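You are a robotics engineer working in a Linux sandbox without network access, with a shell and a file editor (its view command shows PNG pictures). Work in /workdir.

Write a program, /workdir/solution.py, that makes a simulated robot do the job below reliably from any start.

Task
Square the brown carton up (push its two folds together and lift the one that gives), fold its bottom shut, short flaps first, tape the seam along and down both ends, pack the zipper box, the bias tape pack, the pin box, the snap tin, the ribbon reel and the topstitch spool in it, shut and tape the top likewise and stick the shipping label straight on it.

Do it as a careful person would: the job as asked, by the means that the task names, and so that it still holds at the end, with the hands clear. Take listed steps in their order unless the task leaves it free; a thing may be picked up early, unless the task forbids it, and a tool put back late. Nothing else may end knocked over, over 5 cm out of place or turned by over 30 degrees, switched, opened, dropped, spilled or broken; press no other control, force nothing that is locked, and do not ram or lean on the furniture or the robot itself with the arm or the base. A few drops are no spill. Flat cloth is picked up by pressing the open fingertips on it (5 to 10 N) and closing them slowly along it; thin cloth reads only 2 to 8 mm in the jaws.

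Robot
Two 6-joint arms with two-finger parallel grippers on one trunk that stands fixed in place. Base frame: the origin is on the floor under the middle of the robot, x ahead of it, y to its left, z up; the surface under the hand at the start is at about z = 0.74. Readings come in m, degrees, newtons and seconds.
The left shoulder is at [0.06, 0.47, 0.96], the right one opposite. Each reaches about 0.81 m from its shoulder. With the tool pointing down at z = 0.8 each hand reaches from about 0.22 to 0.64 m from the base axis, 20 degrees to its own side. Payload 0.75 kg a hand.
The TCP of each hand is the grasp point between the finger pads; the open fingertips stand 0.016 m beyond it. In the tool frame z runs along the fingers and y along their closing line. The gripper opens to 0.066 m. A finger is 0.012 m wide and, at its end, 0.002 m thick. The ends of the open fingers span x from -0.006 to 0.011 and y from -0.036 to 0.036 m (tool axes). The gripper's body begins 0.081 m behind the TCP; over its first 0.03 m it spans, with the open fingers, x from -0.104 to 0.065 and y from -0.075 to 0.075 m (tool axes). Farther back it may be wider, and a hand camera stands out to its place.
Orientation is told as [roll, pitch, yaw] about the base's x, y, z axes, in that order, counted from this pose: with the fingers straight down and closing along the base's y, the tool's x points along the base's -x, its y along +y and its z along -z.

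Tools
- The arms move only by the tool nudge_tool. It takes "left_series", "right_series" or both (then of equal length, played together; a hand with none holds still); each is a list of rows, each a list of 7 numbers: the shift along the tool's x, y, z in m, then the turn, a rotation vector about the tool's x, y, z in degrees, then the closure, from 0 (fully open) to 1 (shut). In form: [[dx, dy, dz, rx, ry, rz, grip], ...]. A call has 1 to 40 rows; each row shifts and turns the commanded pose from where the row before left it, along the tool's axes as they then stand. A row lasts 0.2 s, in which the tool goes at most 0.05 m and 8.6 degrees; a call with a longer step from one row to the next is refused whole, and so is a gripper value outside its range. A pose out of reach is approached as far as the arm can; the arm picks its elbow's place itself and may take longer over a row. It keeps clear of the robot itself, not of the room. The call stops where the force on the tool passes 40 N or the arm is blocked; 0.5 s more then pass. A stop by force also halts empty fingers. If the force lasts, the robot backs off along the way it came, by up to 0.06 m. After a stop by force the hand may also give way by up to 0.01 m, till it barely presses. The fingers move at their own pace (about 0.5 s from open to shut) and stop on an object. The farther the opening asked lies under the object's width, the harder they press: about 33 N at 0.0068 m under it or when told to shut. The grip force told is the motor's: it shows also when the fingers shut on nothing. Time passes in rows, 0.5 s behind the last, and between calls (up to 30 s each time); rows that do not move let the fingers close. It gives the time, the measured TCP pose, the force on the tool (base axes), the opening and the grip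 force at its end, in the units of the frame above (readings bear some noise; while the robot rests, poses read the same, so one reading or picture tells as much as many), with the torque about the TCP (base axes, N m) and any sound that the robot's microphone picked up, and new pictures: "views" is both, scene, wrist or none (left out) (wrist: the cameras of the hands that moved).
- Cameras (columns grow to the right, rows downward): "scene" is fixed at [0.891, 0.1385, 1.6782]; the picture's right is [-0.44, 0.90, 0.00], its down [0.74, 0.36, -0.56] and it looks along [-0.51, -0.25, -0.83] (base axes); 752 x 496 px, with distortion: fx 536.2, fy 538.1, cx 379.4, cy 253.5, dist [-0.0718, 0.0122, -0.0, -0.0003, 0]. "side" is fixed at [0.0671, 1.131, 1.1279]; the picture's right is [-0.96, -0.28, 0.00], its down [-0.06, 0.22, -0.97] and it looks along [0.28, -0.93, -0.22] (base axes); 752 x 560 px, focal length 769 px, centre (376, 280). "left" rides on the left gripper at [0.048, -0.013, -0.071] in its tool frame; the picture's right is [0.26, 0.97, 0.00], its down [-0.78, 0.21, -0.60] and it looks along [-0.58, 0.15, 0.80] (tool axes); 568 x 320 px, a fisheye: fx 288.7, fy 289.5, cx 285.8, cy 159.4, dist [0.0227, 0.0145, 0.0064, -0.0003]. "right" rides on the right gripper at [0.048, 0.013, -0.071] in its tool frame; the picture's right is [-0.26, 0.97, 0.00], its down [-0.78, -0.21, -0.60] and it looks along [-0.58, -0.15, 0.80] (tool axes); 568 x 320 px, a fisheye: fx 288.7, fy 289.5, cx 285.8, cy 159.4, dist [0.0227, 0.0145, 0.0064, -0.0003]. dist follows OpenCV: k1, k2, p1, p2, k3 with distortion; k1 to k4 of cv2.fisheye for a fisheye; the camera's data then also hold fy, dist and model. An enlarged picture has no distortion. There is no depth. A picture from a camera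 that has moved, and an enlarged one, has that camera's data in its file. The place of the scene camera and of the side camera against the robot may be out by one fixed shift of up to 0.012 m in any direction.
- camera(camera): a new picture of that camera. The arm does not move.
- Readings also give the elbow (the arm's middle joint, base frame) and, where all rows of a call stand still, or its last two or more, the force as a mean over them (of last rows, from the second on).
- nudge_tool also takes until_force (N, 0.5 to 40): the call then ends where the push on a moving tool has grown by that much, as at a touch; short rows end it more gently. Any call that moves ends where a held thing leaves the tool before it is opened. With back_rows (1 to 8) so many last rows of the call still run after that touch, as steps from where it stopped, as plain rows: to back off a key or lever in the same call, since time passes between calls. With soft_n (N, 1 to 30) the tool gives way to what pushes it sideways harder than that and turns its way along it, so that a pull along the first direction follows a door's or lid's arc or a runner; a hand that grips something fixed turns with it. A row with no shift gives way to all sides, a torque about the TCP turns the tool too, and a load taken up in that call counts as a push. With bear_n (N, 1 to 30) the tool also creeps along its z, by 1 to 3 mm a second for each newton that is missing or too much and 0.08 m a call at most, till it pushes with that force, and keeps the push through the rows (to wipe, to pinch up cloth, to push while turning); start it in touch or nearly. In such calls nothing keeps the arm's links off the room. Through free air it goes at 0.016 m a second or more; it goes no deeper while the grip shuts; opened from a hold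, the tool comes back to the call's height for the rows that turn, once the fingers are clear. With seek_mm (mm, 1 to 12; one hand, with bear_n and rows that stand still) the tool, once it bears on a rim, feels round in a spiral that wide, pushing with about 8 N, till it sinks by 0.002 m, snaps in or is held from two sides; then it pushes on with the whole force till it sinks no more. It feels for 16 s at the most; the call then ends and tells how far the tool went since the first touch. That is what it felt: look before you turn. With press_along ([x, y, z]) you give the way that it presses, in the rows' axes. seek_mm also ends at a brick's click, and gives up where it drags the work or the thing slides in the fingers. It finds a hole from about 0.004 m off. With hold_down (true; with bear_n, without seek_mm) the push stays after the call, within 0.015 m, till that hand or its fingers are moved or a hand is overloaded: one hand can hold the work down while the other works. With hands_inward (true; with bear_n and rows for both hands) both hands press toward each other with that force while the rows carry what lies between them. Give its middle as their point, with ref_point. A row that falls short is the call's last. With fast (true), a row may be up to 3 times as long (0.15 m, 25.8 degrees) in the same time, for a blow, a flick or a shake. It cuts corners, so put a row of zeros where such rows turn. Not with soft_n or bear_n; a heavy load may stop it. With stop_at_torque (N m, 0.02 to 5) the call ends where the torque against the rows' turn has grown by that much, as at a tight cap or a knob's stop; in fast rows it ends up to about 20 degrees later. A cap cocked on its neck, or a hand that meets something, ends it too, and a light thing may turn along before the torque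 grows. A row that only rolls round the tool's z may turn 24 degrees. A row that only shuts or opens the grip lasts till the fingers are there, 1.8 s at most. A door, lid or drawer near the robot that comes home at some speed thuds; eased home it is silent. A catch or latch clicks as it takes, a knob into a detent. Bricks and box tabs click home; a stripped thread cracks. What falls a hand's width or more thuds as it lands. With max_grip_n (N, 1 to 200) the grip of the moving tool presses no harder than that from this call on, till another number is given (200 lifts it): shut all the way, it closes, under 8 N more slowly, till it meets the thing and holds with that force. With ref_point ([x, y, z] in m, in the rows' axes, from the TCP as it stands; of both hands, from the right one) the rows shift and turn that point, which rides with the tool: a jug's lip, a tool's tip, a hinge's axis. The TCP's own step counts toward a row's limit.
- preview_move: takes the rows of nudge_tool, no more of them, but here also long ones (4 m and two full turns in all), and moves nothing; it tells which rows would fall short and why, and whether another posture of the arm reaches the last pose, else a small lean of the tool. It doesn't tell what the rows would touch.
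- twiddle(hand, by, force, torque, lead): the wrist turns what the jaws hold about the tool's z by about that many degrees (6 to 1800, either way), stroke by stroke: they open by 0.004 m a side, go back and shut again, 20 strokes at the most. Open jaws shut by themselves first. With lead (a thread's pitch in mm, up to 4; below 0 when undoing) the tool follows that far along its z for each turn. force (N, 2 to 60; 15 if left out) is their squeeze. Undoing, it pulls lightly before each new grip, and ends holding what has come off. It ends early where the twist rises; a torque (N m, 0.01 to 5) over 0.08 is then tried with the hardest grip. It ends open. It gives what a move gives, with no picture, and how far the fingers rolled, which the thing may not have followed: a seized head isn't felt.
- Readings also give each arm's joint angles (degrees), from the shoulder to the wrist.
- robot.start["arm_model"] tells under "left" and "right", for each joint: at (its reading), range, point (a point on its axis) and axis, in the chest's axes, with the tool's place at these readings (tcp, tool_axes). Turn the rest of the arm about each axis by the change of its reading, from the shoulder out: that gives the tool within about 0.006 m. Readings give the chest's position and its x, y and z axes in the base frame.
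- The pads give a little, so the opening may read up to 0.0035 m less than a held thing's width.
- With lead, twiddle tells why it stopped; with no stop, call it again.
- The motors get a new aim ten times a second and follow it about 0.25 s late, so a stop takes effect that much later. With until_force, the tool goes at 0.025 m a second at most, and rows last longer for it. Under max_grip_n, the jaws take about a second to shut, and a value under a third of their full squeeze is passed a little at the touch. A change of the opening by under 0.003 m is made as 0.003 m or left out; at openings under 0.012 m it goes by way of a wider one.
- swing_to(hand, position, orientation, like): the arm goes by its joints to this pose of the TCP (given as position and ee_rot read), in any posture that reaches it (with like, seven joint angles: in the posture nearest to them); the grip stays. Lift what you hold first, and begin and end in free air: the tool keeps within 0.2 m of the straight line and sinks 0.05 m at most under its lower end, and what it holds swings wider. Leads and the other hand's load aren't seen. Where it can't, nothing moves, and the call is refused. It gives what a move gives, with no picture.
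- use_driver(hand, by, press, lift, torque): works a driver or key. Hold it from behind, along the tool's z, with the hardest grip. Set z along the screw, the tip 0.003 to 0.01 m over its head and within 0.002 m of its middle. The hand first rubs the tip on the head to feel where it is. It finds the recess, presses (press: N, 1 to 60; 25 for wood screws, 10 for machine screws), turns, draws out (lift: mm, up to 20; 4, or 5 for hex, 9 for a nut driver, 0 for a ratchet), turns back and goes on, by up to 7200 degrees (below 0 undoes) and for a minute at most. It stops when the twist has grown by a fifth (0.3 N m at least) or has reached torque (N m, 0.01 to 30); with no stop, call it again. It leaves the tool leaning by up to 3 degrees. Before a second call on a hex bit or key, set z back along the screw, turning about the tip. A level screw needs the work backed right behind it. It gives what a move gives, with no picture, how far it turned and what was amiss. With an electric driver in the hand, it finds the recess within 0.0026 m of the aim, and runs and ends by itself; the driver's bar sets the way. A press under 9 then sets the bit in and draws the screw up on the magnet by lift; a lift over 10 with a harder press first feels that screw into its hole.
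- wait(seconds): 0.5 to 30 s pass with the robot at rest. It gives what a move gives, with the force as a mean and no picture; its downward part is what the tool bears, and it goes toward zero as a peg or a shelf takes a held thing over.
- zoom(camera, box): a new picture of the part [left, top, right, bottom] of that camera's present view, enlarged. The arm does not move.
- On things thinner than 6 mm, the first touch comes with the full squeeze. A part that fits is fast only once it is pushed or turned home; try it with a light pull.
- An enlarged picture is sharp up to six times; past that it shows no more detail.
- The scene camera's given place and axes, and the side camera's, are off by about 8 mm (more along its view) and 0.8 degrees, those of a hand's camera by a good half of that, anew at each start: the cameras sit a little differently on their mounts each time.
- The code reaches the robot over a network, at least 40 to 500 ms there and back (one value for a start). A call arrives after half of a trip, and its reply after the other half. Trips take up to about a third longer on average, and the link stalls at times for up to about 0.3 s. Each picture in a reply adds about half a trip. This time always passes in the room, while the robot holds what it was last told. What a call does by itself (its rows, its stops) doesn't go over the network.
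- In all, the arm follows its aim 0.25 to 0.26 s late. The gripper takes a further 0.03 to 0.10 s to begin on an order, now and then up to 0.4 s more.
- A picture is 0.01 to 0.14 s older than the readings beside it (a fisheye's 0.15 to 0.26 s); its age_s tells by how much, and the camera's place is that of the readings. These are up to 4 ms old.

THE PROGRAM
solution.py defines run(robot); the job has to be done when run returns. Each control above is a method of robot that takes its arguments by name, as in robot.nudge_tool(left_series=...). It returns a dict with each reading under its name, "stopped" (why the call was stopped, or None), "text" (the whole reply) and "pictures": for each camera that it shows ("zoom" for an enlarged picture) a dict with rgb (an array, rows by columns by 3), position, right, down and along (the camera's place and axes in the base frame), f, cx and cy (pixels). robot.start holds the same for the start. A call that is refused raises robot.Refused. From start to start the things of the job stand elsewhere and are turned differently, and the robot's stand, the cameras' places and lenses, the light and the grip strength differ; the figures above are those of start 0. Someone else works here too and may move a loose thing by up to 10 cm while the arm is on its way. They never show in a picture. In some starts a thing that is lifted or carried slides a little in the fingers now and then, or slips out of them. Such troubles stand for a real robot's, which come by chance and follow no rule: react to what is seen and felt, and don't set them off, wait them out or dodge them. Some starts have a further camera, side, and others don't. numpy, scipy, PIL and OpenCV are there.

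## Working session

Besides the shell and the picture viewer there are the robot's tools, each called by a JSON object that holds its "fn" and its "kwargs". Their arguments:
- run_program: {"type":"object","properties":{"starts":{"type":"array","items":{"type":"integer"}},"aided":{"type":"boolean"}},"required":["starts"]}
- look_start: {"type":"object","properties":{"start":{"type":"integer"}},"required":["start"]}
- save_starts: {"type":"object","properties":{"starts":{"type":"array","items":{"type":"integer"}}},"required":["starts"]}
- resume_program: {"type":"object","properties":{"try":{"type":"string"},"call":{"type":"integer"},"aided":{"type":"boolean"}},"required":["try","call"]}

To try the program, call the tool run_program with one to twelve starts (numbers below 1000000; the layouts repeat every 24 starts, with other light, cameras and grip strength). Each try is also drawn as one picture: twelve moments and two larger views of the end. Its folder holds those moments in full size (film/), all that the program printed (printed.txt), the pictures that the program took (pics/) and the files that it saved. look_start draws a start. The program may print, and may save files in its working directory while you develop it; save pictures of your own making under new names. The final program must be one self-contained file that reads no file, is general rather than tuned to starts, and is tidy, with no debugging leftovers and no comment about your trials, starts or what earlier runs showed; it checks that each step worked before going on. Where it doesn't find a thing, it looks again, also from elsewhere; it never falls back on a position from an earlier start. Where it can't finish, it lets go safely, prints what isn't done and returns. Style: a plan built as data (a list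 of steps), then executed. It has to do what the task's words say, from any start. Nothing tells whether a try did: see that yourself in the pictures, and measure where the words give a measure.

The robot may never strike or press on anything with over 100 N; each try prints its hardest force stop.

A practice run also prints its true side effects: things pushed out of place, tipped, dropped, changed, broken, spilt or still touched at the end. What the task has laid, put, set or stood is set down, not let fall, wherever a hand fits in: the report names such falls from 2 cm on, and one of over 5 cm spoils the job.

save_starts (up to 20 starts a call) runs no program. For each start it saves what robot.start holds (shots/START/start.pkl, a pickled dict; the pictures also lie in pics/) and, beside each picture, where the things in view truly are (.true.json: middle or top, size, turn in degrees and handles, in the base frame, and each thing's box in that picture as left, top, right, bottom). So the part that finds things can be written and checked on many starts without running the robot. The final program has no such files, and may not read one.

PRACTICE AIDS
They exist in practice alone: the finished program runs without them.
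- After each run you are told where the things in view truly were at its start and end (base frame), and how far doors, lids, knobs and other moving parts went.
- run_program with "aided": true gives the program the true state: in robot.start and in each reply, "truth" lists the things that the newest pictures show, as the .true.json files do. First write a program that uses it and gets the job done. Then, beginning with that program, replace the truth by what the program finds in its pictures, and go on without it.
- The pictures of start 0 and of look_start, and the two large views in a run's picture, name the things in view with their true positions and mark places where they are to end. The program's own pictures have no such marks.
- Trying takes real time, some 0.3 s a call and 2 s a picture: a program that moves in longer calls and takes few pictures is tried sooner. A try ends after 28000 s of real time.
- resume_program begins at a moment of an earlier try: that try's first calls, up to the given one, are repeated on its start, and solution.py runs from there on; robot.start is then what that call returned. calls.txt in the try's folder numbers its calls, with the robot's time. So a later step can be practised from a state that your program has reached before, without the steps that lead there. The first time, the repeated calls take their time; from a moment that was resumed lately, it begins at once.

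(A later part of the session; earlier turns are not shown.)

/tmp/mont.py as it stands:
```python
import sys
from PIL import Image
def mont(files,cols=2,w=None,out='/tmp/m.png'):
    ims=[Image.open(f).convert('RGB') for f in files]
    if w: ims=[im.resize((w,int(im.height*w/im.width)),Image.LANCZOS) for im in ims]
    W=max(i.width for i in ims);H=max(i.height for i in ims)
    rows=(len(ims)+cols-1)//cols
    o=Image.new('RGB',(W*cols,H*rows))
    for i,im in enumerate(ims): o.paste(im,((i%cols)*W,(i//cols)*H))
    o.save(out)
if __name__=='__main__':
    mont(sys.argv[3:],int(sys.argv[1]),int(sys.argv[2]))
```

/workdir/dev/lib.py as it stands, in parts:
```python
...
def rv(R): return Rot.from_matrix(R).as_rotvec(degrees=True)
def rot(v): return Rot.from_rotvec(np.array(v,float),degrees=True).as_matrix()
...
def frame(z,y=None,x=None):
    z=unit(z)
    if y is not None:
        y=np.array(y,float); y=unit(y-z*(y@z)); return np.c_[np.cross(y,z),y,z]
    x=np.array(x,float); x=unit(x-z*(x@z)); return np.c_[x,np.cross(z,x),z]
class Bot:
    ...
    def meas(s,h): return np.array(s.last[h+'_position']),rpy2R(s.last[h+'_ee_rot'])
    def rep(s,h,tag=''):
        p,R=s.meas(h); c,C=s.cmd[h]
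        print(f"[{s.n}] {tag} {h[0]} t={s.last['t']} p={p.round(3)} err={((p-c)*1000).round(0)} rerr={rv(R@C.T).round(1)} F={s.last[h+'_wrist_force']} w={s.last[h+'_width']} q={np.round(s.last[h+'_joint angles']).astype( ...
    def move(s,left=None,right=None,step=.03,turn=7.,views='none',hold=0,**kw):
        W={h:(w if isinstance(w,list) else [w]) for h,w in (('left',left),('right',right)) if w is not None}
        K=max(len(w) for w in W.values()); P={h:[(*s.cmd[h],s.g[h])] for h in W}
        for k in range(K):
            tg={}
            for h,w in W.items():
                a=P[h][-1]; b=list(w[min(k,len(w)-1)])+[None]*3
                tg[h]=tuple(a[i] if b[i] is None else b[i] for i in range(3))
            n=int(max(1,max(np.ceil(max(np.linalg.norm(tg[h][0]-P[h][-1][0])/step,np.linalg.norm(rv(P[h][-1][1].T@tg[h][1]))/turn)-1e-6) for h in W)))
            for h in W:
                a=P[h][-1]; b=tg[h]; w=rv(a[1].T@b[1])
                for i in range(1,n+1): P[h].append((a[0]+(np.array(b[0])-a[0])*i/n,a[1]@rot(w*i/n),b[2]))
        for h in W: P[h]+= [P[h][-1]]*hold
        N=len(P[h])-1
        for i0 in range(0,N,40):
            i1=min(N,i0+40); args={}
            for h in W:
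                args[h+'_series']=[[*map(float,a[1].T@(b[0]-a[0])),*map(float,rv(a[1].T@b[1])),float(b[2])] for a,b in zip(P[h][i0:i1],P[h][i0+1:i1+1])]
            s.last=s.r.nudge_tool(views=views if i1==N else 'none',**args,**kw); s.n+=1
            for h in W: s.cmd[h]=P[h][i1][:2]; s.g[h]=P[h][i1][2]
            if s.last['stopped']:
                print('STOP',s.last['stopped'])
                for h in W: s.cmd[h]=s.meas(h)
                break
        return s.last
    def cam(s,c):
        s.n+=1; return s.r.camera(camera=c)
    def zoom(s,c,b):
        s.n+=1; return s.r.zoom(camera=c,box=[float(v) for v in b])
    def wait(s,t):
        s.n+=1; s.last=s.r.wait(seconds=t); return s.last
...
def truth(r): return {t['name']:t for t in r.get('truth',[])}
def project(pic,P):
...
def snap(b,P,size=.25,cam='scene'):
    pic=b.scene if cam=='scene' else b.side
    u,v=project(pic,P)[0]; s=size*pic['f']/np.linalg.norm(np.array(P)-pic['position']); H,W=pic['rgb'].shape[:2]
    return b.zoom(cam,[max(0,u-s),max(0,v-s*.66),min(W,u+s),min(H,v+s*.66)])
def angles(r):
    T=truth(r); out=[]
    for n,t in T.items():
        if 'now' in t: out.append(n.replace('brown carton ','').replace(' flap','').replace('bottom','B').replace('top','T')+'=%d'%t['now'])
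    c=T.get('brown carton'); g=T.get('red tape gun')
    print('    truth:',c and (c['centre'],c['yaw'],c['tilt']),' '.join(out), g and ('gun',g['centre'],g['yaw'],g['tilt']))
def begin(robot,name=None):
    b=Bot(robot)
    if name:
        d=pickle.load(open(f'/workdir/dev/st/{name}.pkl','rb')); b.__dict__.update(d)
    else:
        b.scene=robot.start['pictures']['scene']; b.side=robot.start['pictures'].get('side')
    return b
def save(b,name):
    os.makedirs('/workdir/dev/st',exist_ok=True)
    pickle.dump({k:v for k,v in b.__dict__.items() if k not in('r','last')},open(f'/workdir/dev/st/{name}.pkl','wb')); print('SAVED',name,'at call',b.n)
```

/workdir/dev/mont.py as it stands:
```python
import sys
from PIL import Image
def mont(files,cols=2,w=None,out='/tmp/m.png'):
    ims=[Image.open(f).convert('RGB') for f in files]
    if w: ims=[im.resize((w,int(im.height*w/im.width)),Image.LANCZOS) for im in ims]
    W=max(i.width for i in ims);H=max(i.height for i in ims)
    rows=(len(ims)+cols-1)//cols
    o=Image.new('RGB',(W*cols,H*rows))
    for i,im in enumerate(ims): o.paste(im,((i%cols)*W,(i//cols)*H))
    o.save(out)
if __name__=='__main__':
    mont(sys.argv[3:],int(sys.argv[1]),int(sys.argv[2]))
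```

```bash
cd /workdir; cat > solution.py <<'EOF'
import sys
sys.path.insert(0,'/workdir/dev')
from lib import *
def run(robot):
    b=begin(robot)
    c=np.array([.477,-.055,.74])
    snap(b,c+[-.05,.12,.005],.1,'side')
    R=frame([.75,.0,-.66],y=[0,1,0])
    b.move(right=([.34,-.345,.86],R),step=.04,turn=8.5)
    r=b.move(right=([.335,-.335,.785],R),views='wrist'); b.rep('right')
    u,v=project(r['pictures']['right'],c+[-.1,-.28,.008])[0]; b.zoom('right',[u-110,v-55,u+110,v+55])
    R=frame([.7,-.25,-.66],y=[0,1,0])
    b.move(left=([.34,.065,.86],R),step=.04,turn=8.5)
    r=b.move(left=([.335,.06,.785],R),views='wrist'); b.rep('left')
    u,v=project(r['pictures']['left'],c+[-.1,.11,.005])[0]; b.zoom('left',[u-110,v-55,u+110,v+55])
EOF
```

```text
(no output)
```

{"fn": "run_program", "kwargs": {"starts": [23]}}

```text
start 23: the program ran to its end; ended at 9 s after 7 calls; force stops 0; side effects: none; picture: runs/010_start23/film.png
truly, at the start (base frame, m): brown carton middle [0.477, -0.055, 0.742], turned -90.0 degrees; zipper box middle [0.337, 0.163, 0.754], turned -59.0 degrees; brown carton inside top [0.432, -0.055, 0.828], turned -90.0 degrees; bias tape pack middle [0.474, 0.132, 0.751], turned 70.0 degrees; pin box middle [0.558, 0.334, 0.752], turned 9.0 degrees; snap tin middle [0.445, 0.342, 0.755], turned 91.0 degrees; ribbon reel middle [0.467, 0.267, 0.754], turned 104.0 degrees; topstitch spool middle [0.377, 0.316, 0.768], turned 40.0 degrees; shipping label middle [0.672, 0.21, 0.815], turned -90.0 degrees; brown carton left bottom flap middle [0.387, -0.02, 0.749], turned to 0.0 degrees (shut 90.0, open 0.0); brown carton front bottom flap middle [0.383, -0.055, 0.742], turned to 0.0 degrees (shut 90.0, open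 0.0); brown carton back bottom flap middle [0.383, -0.225, 0.752], turned to 0.0 degrees (shut 90.0, open 0.0); brown carton left wall middle [0.477, -0.02, 0.749], turned to 2.0 degrees (shut 90.0, open 0.0); brown carton right bottom flap middle [0.387, -0.26, 0.745], turned to -0.0 degrees (shut 90.0, open 0.0); brown carton back wall middle [0.477, -0.225, 0.752], turned to 178.0 degrees (shut 90.0, open 0.0); brown carton right wall middle [0.477, -0.26, 0.745], turned to 2.0 degrees (shut 90.0, open 0.0)
truly, at the end (base frame, m): brown carton middle [0.477, -0.055, 0.742], turned -90.0 degrees; zipper box middle [0.337, 0.163, 0.754], turned -59.0 degrees; brown carton inside top [0.432, -0.055, 0.828], turned -90.0 degrees; bias tape pack middle [0.474, 0.132, 0.751], turned 70.0 degrees; pin box middle [0.558, 0.334, 0.752], turned 9.0 degrees; snap tin middle [0.445, 0.342, 0.755], turned 91.0 degrees; ribbon reel middle [0.467, 0.267, 0.754], turned 104.0 degrees; topstitch spool middle [0.377, 0.316, 0.768], turned 40.0 degrees; shipping label middle [0.672, 0.21, 0.815], turned -90.0 degrees; brown carton right bottom flap middle [0.387, -0.26, 0.745], turned to -0.0 degrees (shut 90.0, open 0.0); brown carton left bottom flap middle [0.387, -0.02, 0.749], turned to 0.0 degrees (shut 90.0, open 0.0); brown carton back bottom flap middle [0.383, -0.225, 0.752], turned to 0.0 degrees (shut 90.0, open 0.0); brown carton front bottom flap middle [0.383, -0.055, 0.742], turned to 0.0 degrees (shut 90.0, open 0.0); brown carton right wall middle [0.477, -0.26, 0.745], turned to 2.0 degrees (shut 90.0, open 0.0); brown carton left wall middle [0.477, -0.02, 0.749], turned to 2.0 degrees (shut 90.0, open 0.0); brown carton back wall middle [0.477, -0.225, 0.752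], turned to 178.0 degrees (shut 90.0, open 0.0)
truly, parts that move: brown carton left bottom flap turns from 90 (shut) to 0 (open) degrees: 0 at the start, 0 to 0 on the way, 0 at the end; brown carton front bottom flap turns from 90 (shut) to 0 (open) degrees: 0 at the start, 0 to 0 on the way, 0 at the end; brown carton back bottom flap turns from 90 (shut) to 0 (open) degrees: 0 at the start, 0 to 0 on the way, 0 at the end; brown carton left wall turns from 90 (shut) to 0 (open) degrees: 2 at the start, 2 to 2 on the way, 2 at the end; brown carton right bottom flap turns from 90 (shut) to 0 (open) degrees: -0 at the start, -0 to -0 on the way, -0 at the end; brown carton back wall turns from 90 (shut) to 0 (open) degrees: 178 at the start, 178 to 178 on the way, 178 at the end; brown carton right wall turns from 90 (shut) to 0 (open) degrees: 2 at the start, 2 to 2 on the way, 2 at the end; brown carton right top flap turns from 90 (shut) to 0 (open) degrees: -0 at the start, -0 to -0 on the way, -0 at the end
[3]  r t=4.7 p=[ 0.336 -0.333  0.791] err=[1. 2. 6.] rerr=[ 0.6  0.  -0.4] F=[-0.8, -1.9, 2.4] w=0.066 q=[  48   20    0  155 -129   45  175] 
[6]  l t=8.7 p=[0.336 0.062 0.788] err=[2. 3. 3.] rerr=[ 0.  -0.2  0.1] F=[-0.1, 2.3, 1.3] w=0.066 q=[ 69  35   0 112 -94  35 147]
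```

```bash
cd /workdir/runs/010_start23/pics; python3 ../../../dev/mont.py 2 752 *zoom.png
```

```text
(no output)
```

View /tmp/m.png

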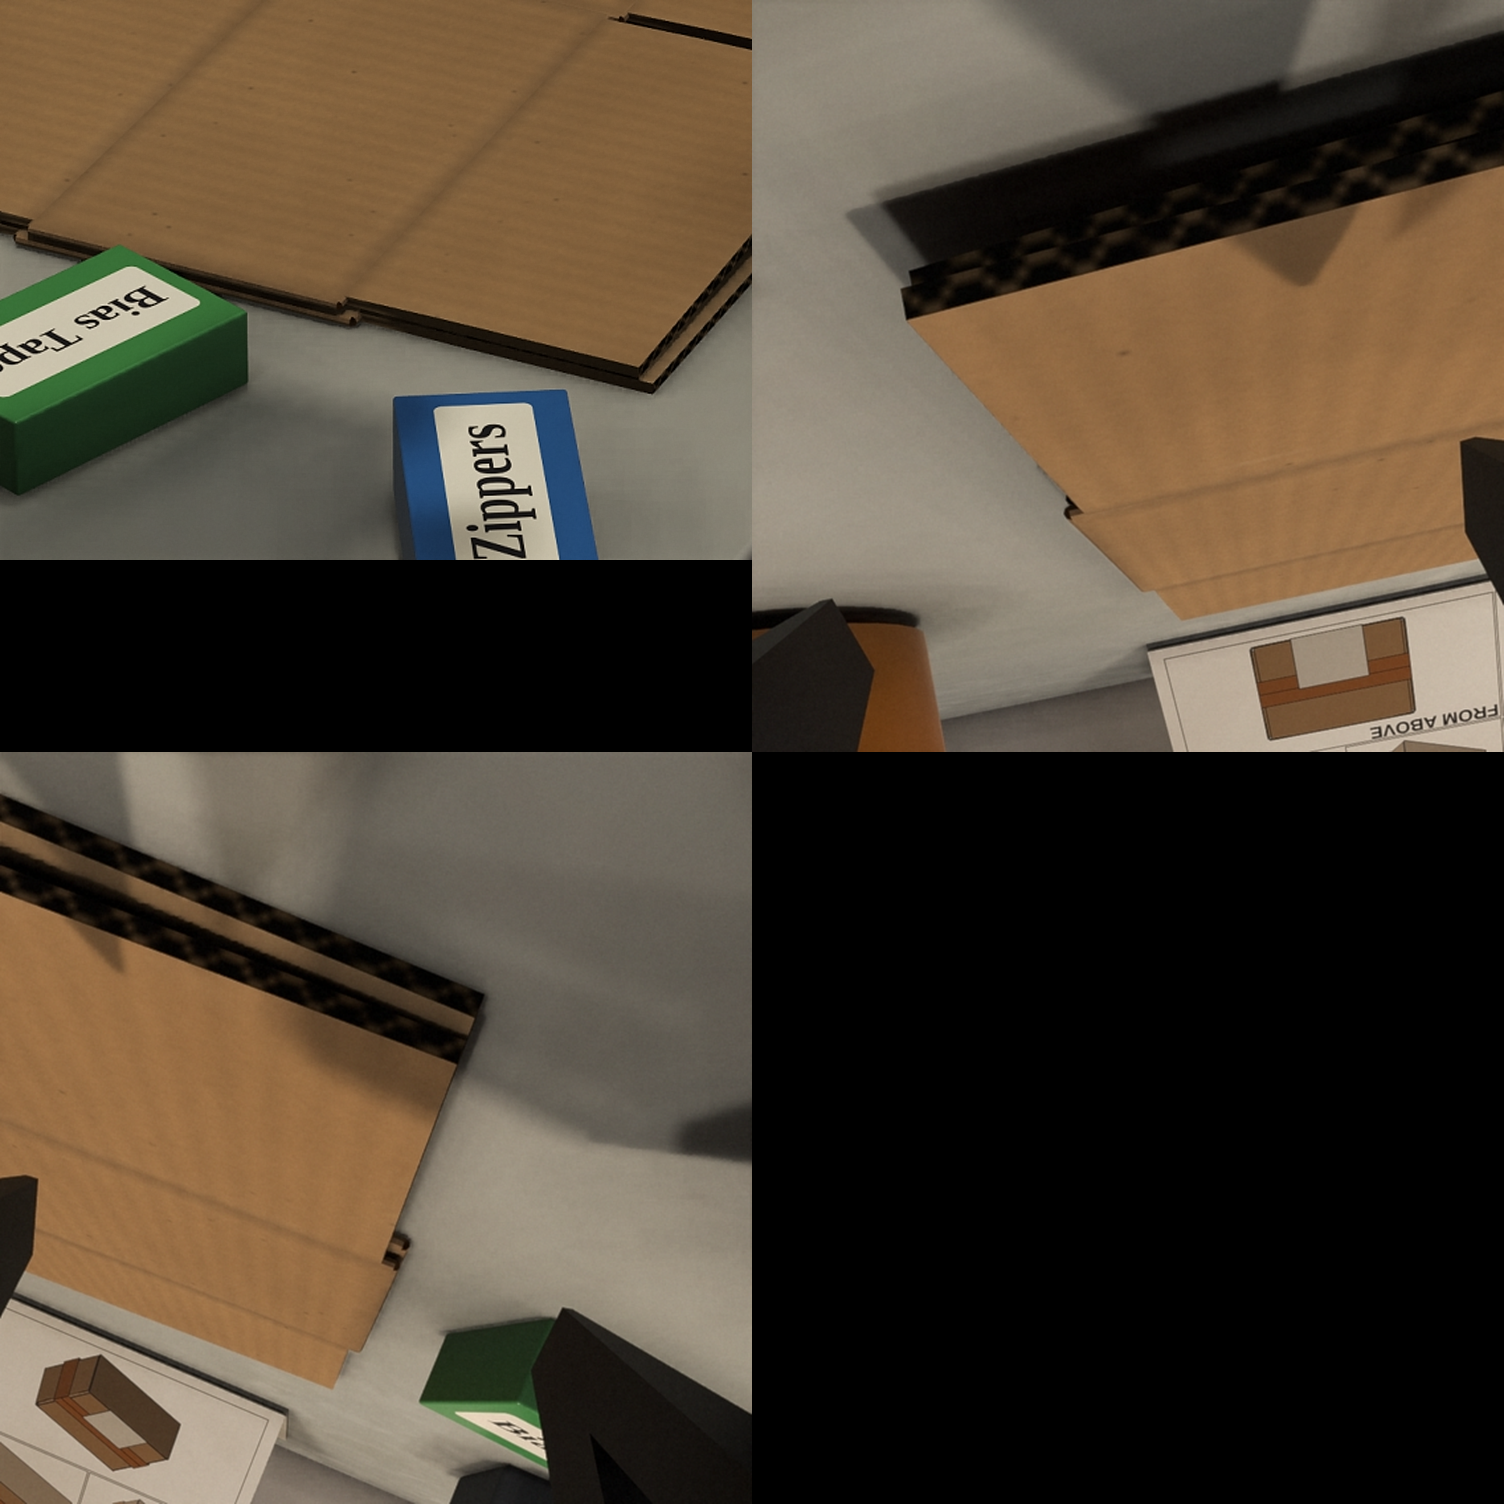

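```bash
cd /workdir; cat > solution.py <<'EOF'
import sys
sys.path.insert(0,'/workdir/dev')
from lib import *
def tip(P,R,y=0):
    return np.array(P)-R@np.array([0,y,.016])
def run(robot):
    b=begin(robot)
    c=np.array([.477,-.055,.74])
    RL=frame([0,-.5,-.87],y=[0,-1,0]); RL=frame([0,-.5,-.87],y=[0,1,0])
    RR=frame([0,.5,-.87],y=[0,1,0])
    pl=tip(c+[-.0,.128,0],RL); pr=tip(c+[0,-.305,0],RR)
    b.move(left=(pl+[0,0,.08],RL,1),right=(pr+[0,0,.08],RR,1),step=.04,turn=8.5)
    r=b.move(left=(pl+[0,0,-.003],RL),right=(pr+[0,0,-.003],RR)); b.rep('left'); b.rep('right')
    zl=b.meas('left')[0][2]; zr=b.meas('right')[0][2]
    def seat(h,p,z):
        q=p.copy(); q[2]=z+.004
        for i in range(3):
            b.move(**{h:(q,)},hold=1); e=z-b.meas(h)[0][2]
            if abs(e)<.0007: break
            q=q+[0,0,e]
        return b.cmd[h][0]
    for hl,hr in ((0,.006),(0,.008),(0,.010),(.002,.007),(.002,.009),(.004,.008)):
        a=seat('left',pl,zl+hl); d=seat('right',pr,zr+hr)
        b.move(left=(a+[0,-.035,0],),right=(d+[0,.047,0],),step=.01); b.rep('left'); b.rep('right')
        r=b.move(right=(d+[0,.05,.03],),step=.01,views='scene'); b.rep('right'); angles(r)
        t=truth(r)
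        if t['brown carton left wall']['now']>5: break
        b.move(right=[(d+[0,.047,0],),(pr+[0,0,.02],)],left=[(a+[0,-.035,0],),(pl+[0,0,.02],)],step=.015)
        c2=np.array(t['brown carton']['centre']); pl[0]=pr[0]=c2[0]
    save(b,'scan')
EOF
```

```text
(no output)
```

{"fn": "run_program", "kwargs": {"starts": [23], "aided": true}}

```text
start 23: the program ran to its end; ended at 78 s after 54 calls; force stops 0; side effects: parcel left is still touched; picture: runs/011_start23/film.png
truly, at the start (base frame, m): brown carton middle [0.477, -0.055, 0.742], turned -90.0 degrees; zipper box middle [0.337, 0.163, 0.754], turned -59.0 degrees; brown carton inside top [0.432, -0.055, 0.828], turned -90.0 degrees; bias tape pack middle [0.474, 0.132, 0.751], turned 70.0 degrees; pin box middle [0.558, 0.334, 0.752], turned 9.0 degrees; snap tin middle [0.445, 0.342, 0.755], turned 91.0 degrees; ribbon reel middle [0.467, 0.267, 0.754], turned 104.0 degrees; topstitch spool middle [0.377, 0.316, 0.768], turned 40.0 degrees; shipping label middle [0.672, 0.21, 0.815], turned -90.0 degrees; brown carton left bottom flap middle [0.387, -0.02, 0.749], turned to 0.0 degrees (shut 90.0, open 0.0); brown carton front bottom flap middle [0.383, -0.055, 0.742], turned to 0.0 degrees (shut 90.0, open 0.0); brown carton back bottom flap middle [0.383, -0.225, 0.752], turned to 0.0 degrees (shut 90.0, open 0.0); brown carton left wall middle [0.477, -0.02, 0.749], turned to 2.0 degrees (shut 90.0, open 0.0); brown carton right bottom flap middle [0.387, -0.26, 0.745], turned to -0.0 degrees (shut 90.0, open 0.0); brown carton back wall middle [0.477, -0.225, 0.752], turned to 178.0 degrees (shut 90.0, open 0.0); brown carton right wall middle [0.477, -0.26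, 0.745], turned to 2.0 degrees (shut 90.0, open 0.0)
truly, at the end (base frame, m): brown carton middle [0.473, 0.0, 0.742], turned -89.0 degrees; zipper box middle [0.337, 0.167, 0.754], turned -59.0 degrees; brown carton inside top [0.428, -0.001, 0.828], turned -89.0 degrees; bias tape pack middle [0.472, 0.164, 0.751], turned 78.0 degrees; pin box middle [0.558, 0.334, 0.752], turned 9.0 degrees; snap tin middle [0.445, 0.342, 0.755], turned 91.0 degrees; ribbon reel middle [0.467, 0.267, 0.754], turned 104.0 degrees; topstitch spool middle [0.377, 0.316, 0.768], turned 40.0 degrees; shipping label middle [0.672, 0.21, 0.815], turned -90.0 degrees; brown carton left wall middle [0.472, 0.035, 0.749], turned to 2.0 degrees (shut 90.0, open 0.0); brown carton left bottom flap middle [0.382, 0.033, 0.749], turned to -0.0 degrees (shut 90.0, open 0.0); brown carton left top flap middle [0.562, 0.036, 0.749], turned to 0.0 degrees (shut 90.0, open 0.0); brown carton front bottom flap middle [0.379, -0.002, 0.742], turned to 0.0 degrees (shut 90.0, open 0.0); brown carton front top flap middle [0.567, 0.001, 0.742], turned to 0.0 degrees (shut 90.0, open 0.0); red tape gun middle [0.507, -0.503, 0.769], turned 11.0 degrees; brown carton right wall middle [0.476, -0.206, 0.745], turned to 2.0 degrees (shut 90.0, open 0.0)
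truly, parts that move: brown carton left bottom flap turns from 90 (shut) to 0 (open) degrees: 0 at the start, 0 to 0 on the way, -0 at the end; brown carton front bottom flap turns from 90 (shut) to 0 (open) degrees: 0 at the start, 0 to 0 on the way, 0 at the end; brown carton back bottom flap turns from 90 (shut) to 0 (open) degrees: 0 at the start, 0 to 0 on the way, 0 at the end; brown carton left wall turns from 90 (shut) to 0 (open) degrees: 2 at the start, 2 to 2 on the way, 2 at the end; brown carton right bottom flap turns from 90 (shut) to 0 (open) degrees: -0 at the start, -0 to -0 on the way, -0 at the end; brown carton back wall turns from 90 (shut) to 0 (open) degrees: 178 at the start, 178 to 178 on the way, 178 at the end; brown carton right wall turns from 90 (shut) to 0 (open) degrees: 2 at the start, 2 to 2 on the way, 2 at the end; brown carton left top flap turns from 90 (shut) to 0 (open) degrees: 0 at the start, 0 to 0 on the way, 0 at the end
3.  2.  3.] rerr=[0.9 0.1 0.3] F=[-3.7, -0.8, 1.7] w=0.0 q=[  7  35   0 104  44  47 -26] 
[17]  r t=24.9 p=[ 0.47  -0.316  0.785] err=[ -7.   1. -15.] rerr=[ 0.5  1.9 -0.2] F=[0.9, 0.4, -2.3] w=0.0 q=[  7  34   0 104  42  49 -22] 
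    truth: ([0.476, -0.041, 0.742], -90.0, 0) left wall=2 left T=0 left B=0 back wall=178 right T=0 front T=0 front B=0 None
[25]  l t=36.0 p=[0.478 0.048 0.774] err=[2. 2. 2.] rerr=[-0.1 -0.1  0.2] F=[-3.9, 2.1, 1.3] w=0.0 q=[38 51  0 70 34 45 16] 
[25]  r t=36.0 p=[ 0.468 -0.32   0.774] err=[ -8.   1. -11.] rerr=[0.7 1.9 0.3] F=[-0.4, 0.4, -0.6] w=0.0 q=[  7  35   0 104  43  48 -25] 
[26]  r t=37.6 p=[ 0.469 -0.316  0.799] err=[ -7.   2. -15.] rerr=[ 0.5  2.1 -0.2] F=[-0.1, -0.4, -3.0] w=0.0 q=[  7  32   0 104  41  50 -20] 
    truth: ([0.474, -0.027, 0.742], -89.0, 0) left wall=2 left T=0 left B=0 front T=0 front B=0 back wall=178 right T=0 None
[34]  l t=48.5 p=[0.475 0.048 0.778] err=[1. 2. 2.] rerr=[-0.  -0.   0.2] F=[-3.6, 3.4, 0.3] w=0.0 q=[38 50  0 71 34 45 16] 
[34]  r t=48.5 p=[ 0.471 -0.318  0.771] err=[-3.  3.  2.] rerr=[0.9 0.1 0.3] F=[-3.1, -0.7, 1.0] w=0.0 q=[  7  35   0 104  45  46 -27] 
[35]  r t=50.2 p=[ 0.466 -0.316  0.783] err=[ -7.   2. -16.] rerr=[ 0.5  2.1 -0.1] F=[-0.6, -0.3, -2.6] w=0.0 q=[  7  33   0 104  42  48 -23] 
    truth: ([0.474, -0.017, 0.742], -89.0, 0) left wall=2 left T=0 left B=0 front T=0 front B=0 back wall=178 right T=0 None
[43]  l t=61.2 p=[0.476 0.048 0.778] err=[2. 2. 2.] rerr=[-0.  -0.   0.2] F=[-3.6, 3.3, 1.3] w=0.0 q=[38 50  0 71 34 45 16] 
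[43]  r t=61.2 p=[ 0.465 -0.319  0.773] err=[ -9.   2. -11.] rerr=[0.7 2.1 0.2] F=[-0.8, -1.0, -1.6] w=0.0 q=[  7  35   0 105  43  48 -25] 
[44]  r t=62.8 p=[ 0.467 -0.316  0.798] err=[ -7.   2. -16.] rerr=[ 0.6  2.  -0.2] F=[-0.1, 0.1, -3.0] w=0.0 q=[  7  31   0 104  41  50 -21] 
    truth: ([0.473, -0.011, 0.742], -89.0, 0) left wall=2 left T=0 left B=0 front T=0 front B=0 back wall=178 right T=0 None
[52]  l t=74.1 p=[0.474 0.047 0.784] err=[1. 1. 2.] rerr=[-0.  -0.1  0.2] F=[-3.7, 3.4, 1.7] w=0.0 q=[38 50  0 71 34 45 17] 
[52]  r t=74.1 p=[ 0.47  -0.317  0.774] err=[-3.  4.  2.] rerr=[0.9 0.1 0.3] F=[-2.4, -0.5, 2.3] w=0.0 q=[  7  34   0 105  45  46 -27] 
[53]  r t=75.6 p=[ 0.465 -0.316  0.786] err=[ -8.   2. -16.] rerr=[ 0.5  2.1 -0.2] F=[-0.3, -0.7, -2.1] w=0.0 q=[  7  33   0 105  42  49 -22] 
    truth: ([0.473, -0.004, 0.742], -89.0, 0) left wall=2 left T=0 left B=0 front T=0 front B=0 back wall=178 right T=0 None
SAVED scan at call 54
```

```bash
cd /workdir; cut -c1-110 runs/011_start23/printed.txt
```

```text
[2]  l t=4.2 p=[0.478 0.077 0.765] err=[ 1. -4. 14.] rerr=[-0.7 -0.4 -0.2] F=[-3.6, 2.3, 9.0] w=0.0 q=[35 49  
[2]  r t=4.2 p=[ 0.48  -0.36   0.765] err=[ 3.  8. 15.] rerr=[ 1.  -1.4  0.1] F=[-6.5, 1.5, 17.2] w=0.0 q=[  1
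[7]  l t=10.7 p=[0.479 0.048 0.772] err=[2. 2. 2.] rerr=[-0.  -0.   0.2] F=[-4.2, 2.7, 0.4] w=0.0 q=[38 52  0 
[7]  r t=10.7 p=[ 0.468 -0.32   0.773] err=[ -9.   1. -12.] rerr=[0.7 2.  0.3] F=[-0.2, -0.6, -1.0] w=0.0 q=[ 
[8]  r t=12.3 p=[ 0.471 -0.318  0.8  ] err=[ -6.   0. -15.] rerr=[ 0.5  2.1 -0.1] F=[-0.4, 0.2, -2.7] w=0.0 q=
    truth: ([0.477, -0.055, 0.742], -90.0, 0) left wall=2 right wall=2 back wall=178 left T=0 left B=0 right T
[16]  l t=23.3 p=[0.479 0.047 0.773] err=[2. 1. 2.] rerr=[-0.1 -0.1  0.2] F=[-4.8, 4.1, 1.4] w=0.0 q=[38 51  0
[16]  r t=23.3 p=[ 0.474 -0.319  0.773] err=[-3.  2.  3.] rerr=[0.9 0.1 0.3] F=[-3.7, -0.8, 1.7] w=0.0 q=[  7 
[17]  r t=24.9 p=[ 0.47  -0.316  0.785] err=[ -7.   1. -15.] rerr=[ 0.5  1.9 -0.2] F=[0.9, 0.4, -2.3] w=0.0 q=
    truth: ([0.476, -0.041, 0.742], -90.0, 0) left wall=2 left T=0 left B=0 back wall=178 right T=0 front T=0 
[25]  l t=36.0 p=[0.478 0.048 0.774] err=[2. 2. 2.] rerr=[-0.1 -0.1  0.2] F=[-3.9, 2.1, 1.3] w=0.0 q=[38 51  0
[25]  r t=36.0 p=[ 0.468 -0.32   0.774] err=[ -8.   1. -11.] rerr=[0.7 1.9 0.3] F=[-0.4, 0.4, -0.6] w=0.0 q=[ 
[26]  r t=37.6 p=[ 0.469 -0.316  0.799] err=[ -7.   2. -15.] rerr=[ 0.5  2.1 -0.2] F=[-0.1, -0.4, -3.0] w=0.0 
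    truth: ([0.474, -0.027, 0.742], -89.0, 0) left wall=2 left T=0 left B=0 front T=0 front B=0 back wall=178 
[34]  l t=48.5 p=[0.475 0.048 0.778] err=[1. 2. 2.] rerr=[-0.  -0.   0.2] F=[-3.6, 3.4, 0.3] w=0.0 q=[38 50  0
[34]  r t=48.5 p=[ 0.471 -0.318  0.771] err=[-3.  3.  2.] rerr=[0.9 0.1 0.3] F=[-3.1, -0.7, 1.0] w=0.0 q=[  7 
[35]  r t=50.2 p=[ 0.466 -0.316  0.783] err=[ -7.   2. -16.] rerr=[ 0.5  2.1 -0.1] F=[-0.6, -0.3, -2.6] w=0.0 
    truth: ([0.474, -0.017, 0.742], -89.0, 0) left wall=2 left T=0 left B=0 front T=0 front B=0 back wall=178 
[43]  l t=61.2 p=[0.476 0.048 0.778] err=[2. 2. 2.] rerr=[-0.  -0.   0.2] F=[-3.6, 3.3, 1.3] w=0.0 q=[38 50  0
[43]  r t=61.2 p=[ 0.465 -0.319  0.773] err=[ -9.   2. -11.] rerr=[0.7 2.1 0.2] F=[-0.8, -1.0, -1.6] w=0.0 q=[
[44]  r t=62.8 p=[ 0.467 -0.316  0.798] err=[ -7.   2. -16.] rerr=[ 0.6  2.  -0.2] F=[-0.1, 0.1, -3.0] w=0.0 q
    truth: ([0.473, -0.011, 0.742], -89.0, 0) left wall=2 left T=0 left B=0 front T=0 front B=0 back wall=178 
[52]  l t=74.1 p=[0.474 0.047 0.784] err=[1. 1. 2.] rerr=[-0.  -0.1  0.2] F=[-3.7, 3.4, 1.7] w=0.0 q=[38 50  0
[52]  r t=74.1 p=[ 0.47  -0.317  0.774] err=[-3.  4.  2.] rerr=[0.9 0.1 0.3] F=[-2.4, -0.5, 2.3] w=0.0 q=[  7 
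[53]  r t=75.6 p=[ 0.465 -0.316  0.786] err=[ -8.   2. -16.] rerr=[ 0.5  2.1 -0.2] F=[-0.3, -0.7, -2.1] w=0.0 
    truth: ([0.473, -0.004, 0.742], -89.0, 0) left wall=2 left T=0 left B=0 front T=0 front B=0 back wall=178 
SAVED scan at call 54
```

```bash
cd /workdir; python3 - <<'EOF'
s=open('dev/lib.py').read()
s=s.replace('''        print(f"[{s.n}] {tag} {h[0]} t={s.last['t']} p={p.round(3)} err={((p-c)*1000).round(0)} rerr={rv(R@C.T).round(1)} F={s.last[h+'_wrist_force']} w={s.last[h+'_width']} q={np.round(s.last[h+'_joint angles']).astype(int)} {s.last['stopped'] or ''}")''',
'''        f=lambda v:','.join('%d'%round(x) for x in v)
        print(f"[{s.n}]{tag} {h[0]} p={f(p*1000)} e={f((p-c)*1000)} r={f(rv(R@C.T))} F={f(s.last[h+'_wrist_force'])} w={s.last[h+'_width']*1000:.0f}"+(f" q={f(s.last[h+'_joint angles'])}" if q else ''))''').replace("def rep(s,h,tag=''):","def rep(s,h,tag='',q=False):")
s=s.replace("print('STOP',s.last['stopped'])","print('STOP',s.last['stopped'][:90])")
open('dev/lib.py','w').write(s)
EOF
cat > solution.py <<'EOF'
import sys
sys.path.insert(0,'/workdir/dev')
from lib import *
def tip(P,R,y=0,x=-.006):
    return np.array(P)-R@np.array([x,y,.016])
def run(robot):
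    b=begin(robot)
    c=np.array([.477,-.055,.74])
    for i,(aL,aR) in enumerate(((20,-12),(4,-4),(35,-12),(-4,4),(35,35))):
        aL,aR=np.radians([aL,aR])
        RL=frame([0,-np.sin(aL),-np.cos(aL)],y=[1,0,0]); RR=frame([0,np.sin(aR),-np.cos(aR)],y=[-1,0,0])
        pl=tip(c+[0,.130,0],RL); pr=tip(c+[0,-.310,0],RR)
        b.move(left=(pl+[0,0,.06],RL,0.3),right=(pr+[0,0,.06],RR,0.3),step=.04,turn=8.5)
        b.move(left=(pl+[0,0,-.002],RL),right=(pr+[0,0,.0],RR))
        b.move(left=(pl+[0,-.04,-.002],),right=(pr+[0,.05,.0],),step=.01); b.rep('left'); b.rep('right')
        r=b.move(right=(pr+[0,.053,.035],),step=.01,hold=10,views='scene'); b.rep('right'); angles(r)
        t=truth(r)
        if t['brown carton left wall']['now']>5: break
        b.move(right=[(pr+[0,.045,0],),(pr+[0,-.01,.0],),(pr+[0,-.01,.06],)],left=[(pl+[0,-.035,0],),(pl+[0,.005,0],),(pl+[0,.005,.06],)],step=.02)
        c[:2]=t['brown carton']['centre'][:2]
    save(b,'scan')
EOF
```

```text
(no output)
```

{"fn": "run_program", "kwargs": {"starts": [23], "aided": true}}

```text
start 23: the program ran to its end; ended at 55 s after 25 calls; force stops 1, the hardest at 40 N; side effects: none; picture: runs/012_start23/film.png
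truly, at the start (base frame, m): brown carton middle [0.477, -0.055, 0.742], turned -90.0 degrees; zipper box middle [0.337, 0.163, 0.754], turned -59.0 degrees; brown carton inside top [0.432, -0.055, 0.828], turned -90.0 degrees; bias tape pack middle [0.474, 0.132, 0.751], turned 70.0 degrees; pin box middle [0.558, 0.334, 0.752], turned 9.0 degrees; snap tin middle [0.445, 0.342, 0.755], turned 91.0 degrees; ribbon reel middle [0.467, 0.267, 0.754], turned 104.0 degrees; topstitch spool middle [0.377, 0.316, 0.768], turned 40.0 degrees; shipping label middle [0.672, 0.21, 0.815], turned -90.0 degrees; brown carton left bottom flap middle [0.387, -0.02, 0.749], turned to 0.0 degrees (shut 90.0, open 0.0); brown carton front bottom flap middle [0.383, -0.055, 0.742], turned to 0.0 degrees (shut 90.0, open 0.0); brown carton back bottom flap middle [0.383, -0.225, 0.752], turned to 0.0 degrees (shut 90.0, open 0.0); brown carton left wall middle [0.477, -0.02, 0.749], turned to 2.0 degrees (shut 90.0, open 0.0); brown carton right bottom flap middle [0.387, -0.26, 0.745], turned to -0.0 degrees (shut 90.0, open 0.0); brown carton back wall middle [0.477, -0.225, 0.752], turned to 178.0 degrees (shut 90.0, open 0.0); brown carton right wall middle [0.477, -0.26, 0.745], turned to 2.0 degrees (shut 90.0, open 0.0)
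truly, at the end (base frame, m): brown carton middle [0.495, -0.06, 0.742], turned -89.0 degrees; zipper box middle [0.337, 0.163, 0.754], turned -59.0 degrees; brown carton inside top [0.451, -0.061, 0.828], turned -89.0 degrees; bias tape pack middle [0.486, 0.17, 0.751], turned 64.0 degrees; pin box middle [0.558, 0.334, 0.752], turned 9.0 degrees; snap tin middle [0.445, 0.342, 0.755], turned 91.0 degrees; ribbon reel middle [0.467, 0.267, 0.754], turned 104.0 degrees; topstitch spool middle [0.377, 0.316, 0.768], turned 40.0 degrees; shipping label middle [0.672, 0.21, 0.815], turned -90.0 degrees; red tape gun middle [0.504, -0.534, 0.769], turned 2.0 degrees; brown carton left wall middle [0.495, -0.025, 0.749], turned to 2.0 degrees (shut 90.0, open 0.0); brown carton right wall middle [0.499, -0.265, 0.745], turned to 2.0 degrees (shut 90.0, open 0.0); brown carton left bottom flap middle [0.405, -0.026, 0.749], turned to -0.0 degrees (shut 90.0, open 0.0); brown carton left top flap middle [0.585, -0.023, 0.749], turned to 0.0 degrees (shut 90.0, open 0.0); brown carton right bottom flap middle [0.409, -0.266, 0.745], turned to -0.0 degrees (shut 90.0, open 0.0); brown carton right top flap middle [0.589, -0.263, 0.745], turned to -0.0 degrees (shut 90.0, open 0.0)
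truly, parts that move: brown carton left bottom flap turns from 90 (shut) to 0 (open) degrees: 0 at the start, 0 to 0 on the way, -0 at the end; brown carton front bottom flap turns from 90 (shut) to 0 (open) degrees: 0 at the start, 0 to 0.2 on the way, 0.2 at the end; brown carton back bottom flap turns from 90 (shut) to 0 (open) degrees: 0 at the start, 0 to 0 on the way, 0 at the end; brown carton left wall turns from 90 (shut) to 0 (open) degrees: 2 at the start, 2 to 2 on the way, 2 at the end; brown carton right bottom flap turns from 90 (shut) to 0 (open) degrees: -0 at the start, -0 to -0 on the way, -0 at the end; brown carton back wall turns from 90 (shut) to 0 (open) degrees: 178 at the start, 178 to 178 on the way, 178 at the end; brown carton right wall turns from 90 (shut) to 0 (open) degrees: 2 at the start, 2 to 2 on the way, 2 at the end; brown carton left top flap turns from 90 (shut) to 0 (open) degrees: 0 at the start, 0 to 0 on the way, 0 at the end
STOP stopped in row 5 (left hand): the force on the tool passed its limit at 40 N (the readings
[3] l p=493,72,760 e=0,0,0 r=0,0,0 F=-2,2,6 w=45
[3] r p=482,-346,759 e=0,0,0 r=0,0,0 F=1,0,0 w=46
[4] r p=474,-339,777 e=-3,-24,-15 r=-2,2,-2 F=1,-13,-2 w=46
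    truth: ([0.484, -0.05, 0.747], -91.0, 2) right wall=2 left wall=2 back wall=178 left T=0 right T=0 right B=0 left B=0 None
[8] l p=498,68,760 e=14,21,6 r=2,-1,0 F=-10,24,9 w=47
[8] r p=491,-345,762 e=7,-30,5 r=-1,-1,-3 F=-4,-21,5 w=46
[9] r p=483,-345,774 e=-1,-33,-17 r=-2,2,-3 F=2,-19,-2 w=46
    truth: ([0.492, -0.054, 0.745], -91.0, 2) left wall=2 right wall=2 back wall=178 left T=0 right T=0 left B=0 ('gun', [0.506, -0.496, 0.769], 10.0, 0)
[13] l p=511,70,761 e=19,20,13 r=0,-2,1 F=-10,25,16 w=47
[13] r p=499,-349,762 e=7,-33,5 r=-2,0,-2 F=-5,-21,5 w=46
[14] r p=491,-349,776 e=-1,-35,-16 r=-3,1,-4 F=2,-21,-2 w=46
    truth: ([0.497, -0.062, 0.745], -91.0, 2) right wall=2 left wall=2 back wall=178 left T=0 right T=0 right B=0 left B=0 None
[18] l p=500,70,766 e=3,38,12 r=-1,-1,0 F=0,1,2 w=46
[18] r p=498,-369,762 e=1,-40,6 r=0,-1,0 F=-3,0,2 w=46
[19] r p=490,-367,778 e=-7,-41,-13 r=0,2,0 F=0,-1,-4 w=46
    truth: ([0.495, -0.06, 0.742], -89.0, 0) left wall=2 left T=0 left B=0 back wall=178 right T=0 front T=0 ('gun', [0.506, -0.496, 0.769], 10.0, 0)
[23] l p=502,88,760 e=7,44,12 r=-1,-1,1 F=-4,8,7 w=46
[23] r p=508,-375,770 e=13,-41,20 r=1,-3,0 F=1,-3,20 w=46
[24] r p=493,-370,776 e=-2,-39,-9 r=1,1,0 F=3,-1,-3 w=46
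    truth: ([0.495, -0.06, 0.742], -89.0, 0) left wall=2 left T=0 back wall=178 left B=0 right T=0 back B=0 ('gun', [0.503, -0.473, 0.769], 3.0, 0)
SAVED scan at call 25
```

```bash
cd /workdir; python3 - <<'EOF'
s=open('dev/lib.py').read()
s=s.replace("""            for h in W: s.cmd[h]=P[h][i1][:2]""","""            for ln in s.last['text'].split('\\n'):
                if not any(ln.startswith(k) for k in ('t:','left_','right_','chest','stopped')) and 'joints allow' not in ln and ln.strip(): print('   NOTE',s.n,ln[:260])
            for h in W: s.cmd[h]=P[h][i1][:2]""")
open('dev/lib.py','w').write(s)
EOF
cat > solution.py <<'EOF'
import sys
sys.path.insert(0,'/workdir/dev')
from lib import *
def tip(P,R,y=0,x=-.006):
    return np.array(P)-R@np.array([x,y,.016])
def run(robot):
    b=begin(robot)
    c=np.array([.477,-.055,.74])
    aL,aR=np.radians([10,0])
    RL=frame([0,-np.sin(aL),-np.cos(aL)],y=[1,0,0]); RR=frame([0,np.sin(aR),-np.cos(aR)],y=[-1,0,0])
    pl=tip(c+[0,.130,0],RL); pr=tip(c+[0,-.310,0],RR)
    b.move(left=(pl+[0,0,.06],RL,0.3),right=(pr+[0,0,.06],RR,0.3),step=.04,turn=8.5)
    b.move(left=(pl+[0,0,.001],RL),right=(pr+[0,0,.002],RR))
    b.move(left=(pl+[0,-.015,.001],),right=(pr+[0,.025,.002],),step=.01); b.rep('left'); b.rep('right')
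    mid=(b.meas('left')[0]-b.meas('right')[0])/2
    r=b.move(left=(None,),right=(None,),hold=15,bear_n=30,hands_inward=True,views='scene'); b.rep('left'); b.rep('right'); angles(r)
    r=b.move(left=(None,),right=(b.cmd['right'][0]+[0,0,.04],),step=.004,hold=15,bear_n=30,hands_inward=True,views='scene'); b.rep('left'); b.rep('right'); angles(r)
    for i in range(3):
        r=b.move(left=(None,),right=(None,),hold=2); b.rep('left'); b.rep('right')
    save(b,'scan')
EOF
```

```text
(no output)
```

{"fn": "run_program", "kwargs": {"starts": [23], "aided": true}}

```text
start 23: the program ran to its end; ended at 18 s after 8 calls; force stops 1, the hardest at 40 N; side effects: none; picture: runs/013_start23/film.png
truly, at the start (base frame, m): brown carton middle [0.477, -0.055, 0.742], turned -90.0 degrees; zipper box middle [0.337, 0.163, 0.754], turned -59.0 degrees; brown carton inside top [0.432, -0.055, 0.828], turned -90.0 degrees; bias tape pack middle [0.474, 0.132, 0.751], turned 70.0 degrees; pin box middle [0.558, 0.334, 0.752], turned 9.0 degrees; snap tin middle [0.445, 0.342, 0.755], turned 91.0 degrees; ribbon reel middle [0.467, 0.267, 0.754], turned 104.0 degrees; topstitch spool middle [0.377, 0.316, 0.768], turned 40.0 degrees; shipping label middle [0.672, 0.21, 0.815], turned -90.0 degrees; brown carton left bottom flap middle [0.387, -0.02, 0.749], turned to 0.0 degrees (shut 90.0, open 0.0); brown carton front bottom flap middle [0.383, -0.055, 0.742], turned to 0.0 degrees (shut 90.0, open 0.0); brown carton back bottom flap middle [0.383, -0.225, 0.752], turned to 0.0 degrees (shut 90.0, open 0.0); brown carton left wall middle [0.477, -0.02, 0.749], turned to 2.0 degrees (shut 90.0, open 0.0); brown carton right bottom flap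 middle [0.387, -0.26, 0.745], turned to -0.0 degrees (shut 90.0, open 0.0); brown carton back wall middle [0.477, -0.225, 0.752], turned to 178.0 degrees (shut 90.0, open 0.0); brown carton right wall middle [0.477, -0.26, 0.745], turned to 2.0 degrees (shut 90.0, open 0.0)
truly, at the end (base frame, m): brown carton middle [0.479, -0.061, 0.742], turned -89.0 degrees; zipper box middle [0.337, 0.163, 0.754], turned -59.0 degrees; brown carton inside top [0.435, -0.062, 0.829], turned -89.0 degrees; bias tape pack middle [0.474, 0.132, 0.751], turned 70.0 degrees; pin box middle [0.558, 0.334, 0.752], turned 9.0 degrees; snap tin middle [0.445, 0.342, 0.755], turned 91.0 degrees; ribbon reel middle [0.467, 0.267, 0.754], turned 104.0 degrees; topstitch spool middle [0.377, 0.316, 0.768], turned 40.0 degrees; shipping label middle [0.672, 0.21, 0.815], turned -90.0 degrees; brown carton right wall middle [0.482, -0.266, 0.745], turned to 2.0 degrees (shut 90.0, open 0.0); brown carton left wall middle [0.479, -0.026, 0.749], turned to 2.0 degrees (shut 90.0, open 0.0); brown carton left top flap middle [0.568, -0.025, 0.749], turned to -0.1 degrees (shut 90.0, open 0.0); brown carton back wall middle [0.482, -0.231, 0.752], turned to 178.0 degrees (shut 90.0, open 0.0); brown carton right bottom flap middle [0.392, -0.267, 0.745], turned to -0.1 degrees (shut 90.0, open 0.0); brown carton right top flap middle [0.572, -0.265, 0.745], turned to 0.1 degrees (shut 90.0, open 0.0); brown carton front top flap middle [0.573, -0.06, 0.742], turned to 0.3 degrees (shut 90.0, open 0.0)
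truly, parts that move: brown carton left bottom flap turns from 90 (shut) to 0 (open) degrees: 0 at the start, 0 to 0.1 on the way, 0.1 at the end; brown carton front bottom flap turns from 90 (shut) to 0 (open) degrees: 0 at the start, 0 to 0 on the way, 0 at the end; brown carton back bottom flap turns from 90 (shut) to 0 (open) degrees: 0 at the start, 0 to 0.1 on the way, 0.1 at the end; brown carton left wall turns from 90 (shut) to 0 (open) degrees: 2 at the start, 2 to 2 on the way, 2 at the end; brown carton right bottom flap turns from 90 (shut) to 0 (open) degrees: -0 at the start, -0.1 to -0 on the way, -0.1 at the end; brown carton back wall turns from 90 (shut) to 0 (open) degrees: 178 at the start, 178 to 178 on the way, 178 at the end; brown carton right wall turns from 90 (shut) to 0 (open) degrees: 2 at the start, 2 to 2 on the way, 2 at the end; brown carton left top flap turns from 90 (shut) to 0 (open) degrees: 0 at the start, -0.1 to 0 on the way, -0.1 at the end
[3] l p=480,72,758 e=3,4,3 r=0,0,0 F=-6,6,3 w=46
[3] r p=477,-347,761 e=0,-1,3 r=1,0,-1 F=-3,-4,0 w=46
[4] l p=504,68,757 e=27,-1,1 r=3,-1,-1 F=-9,34,12 w=47
[4] r p=485,-348,761 e=8,-2,3 r=-2,0,0 F=-7,-30,9 w=46
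    truth: ([0.474, -0.056, 0.742], -87.0, 0) left wall=2 left T=0 back wall=178 right T=0 front T=0 left B=0 ('gun', [0.506, -0.496, 0.769], 10.0, 0)
   NOTE 5 stops so far: 1, the hardest at 40 N
STOP stopped in row 15 (left hand): the force on the tool passed its limit at 40 N (the reading
[5] l p=513,64,758 e=0,0,0 r=0,0,0 F=-2,2,1 w=46
[5] r p=481,-352,776 e=0,0,0 r=0,0,0 F=-2,-1,-1 w=46
    truth: ([0.479, -0.061, 0.742], -89.0, 0) left wall=2 left T=0 back wall=178 right T=0 front T=0 back B=0 ('gun', [0.506, -0.496, 0.769], 10.0, 0)
   NOTE 6 stops so far: 1, the hardest at 40 N
[6] l p=513,64,758 e=0,0,0 r=0,0,0 F=-1,0,0 w=46
[6] r p=481,-352,776 e=0,0,0 r=0,0,0 F=-2,0,0 w=46
   NOTE 7 stops so far: 1, the hardest at 40 N
[7] l p=513,64,758 e=0,0,0 r=0,0,0 F=0,0,0 w=46
[7] r p=481,-352,776 e=0,0,0 r=0,0,0 F=-1,0,0 w=46
   NOTE 8 stops so far: 1, the hardest at 40 N
[8] l p=513,64,758 e=0,0,0 r=0,0,0 F=0,0,0 w=46
[8] r p=482,-352,777 e=0,0,0 r=0,0,0 F=-1,-1,1 w=46
SAVED scan at call 8
```

```bash
cd /workdir; sed -i "s/'chest','stopped'))/'chest','stopped','stops so'))/" dev/lib.py; cat > solution.py <<'EOF'
import sys
sys.path.insert(0,'/workdir/dev')
from lib import *
def tip(P,R,y=0,x=0):
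    return np.array(P)-R@np.array([x,y,.016])
def run(robot):
    b=begin(robot)
    c=np.array([.477,-.055,.74])
    RL=frame([0.2,-.45,-.87],y=[0,1,0]); RR=frame([0,1,-1],y=[0,1,1])
    pl=tip(c+[0,-.02,0.012],RL); w=.018
    pr=tip(c+[-.11,-.305,0],RR,-w)
    b.move(left=(pl+[0,0,.06],RL,1),right=(pr+[0,0,.06],RR,0.5),step=.04,turn=8.5)
    b.move(left=(pl+[0,0,-.012],RL),right=(pr+[0,0,.002],RR)); b.rep('left'); b.rep('right')
    r=b.move(right=(pr+[0,.04,.002],),step=.01,views='both'); b.rep('right'); angles(r)
    H=pr+[.06,.04,.016]
    for a in (30,60,90):
        Q=rot([0,a,0])
        r=b.move(right=(H+Q@np.array([-.06,0,0]),rot([0,a*.4,0])@RR),step=.01,views='scene'); b.rep('right'); angles(r)
    save(b,'bent')
    r=b.move(right=(b.cmd['right'][0]+[-.01,-.06,.03],),step=.02,views='scene'); b.rep('right'); angles(r)
    b.wait(5); angles(b.cam('scene'))
    save(b,'bent2')
EOF
```

```text
(no output)
```

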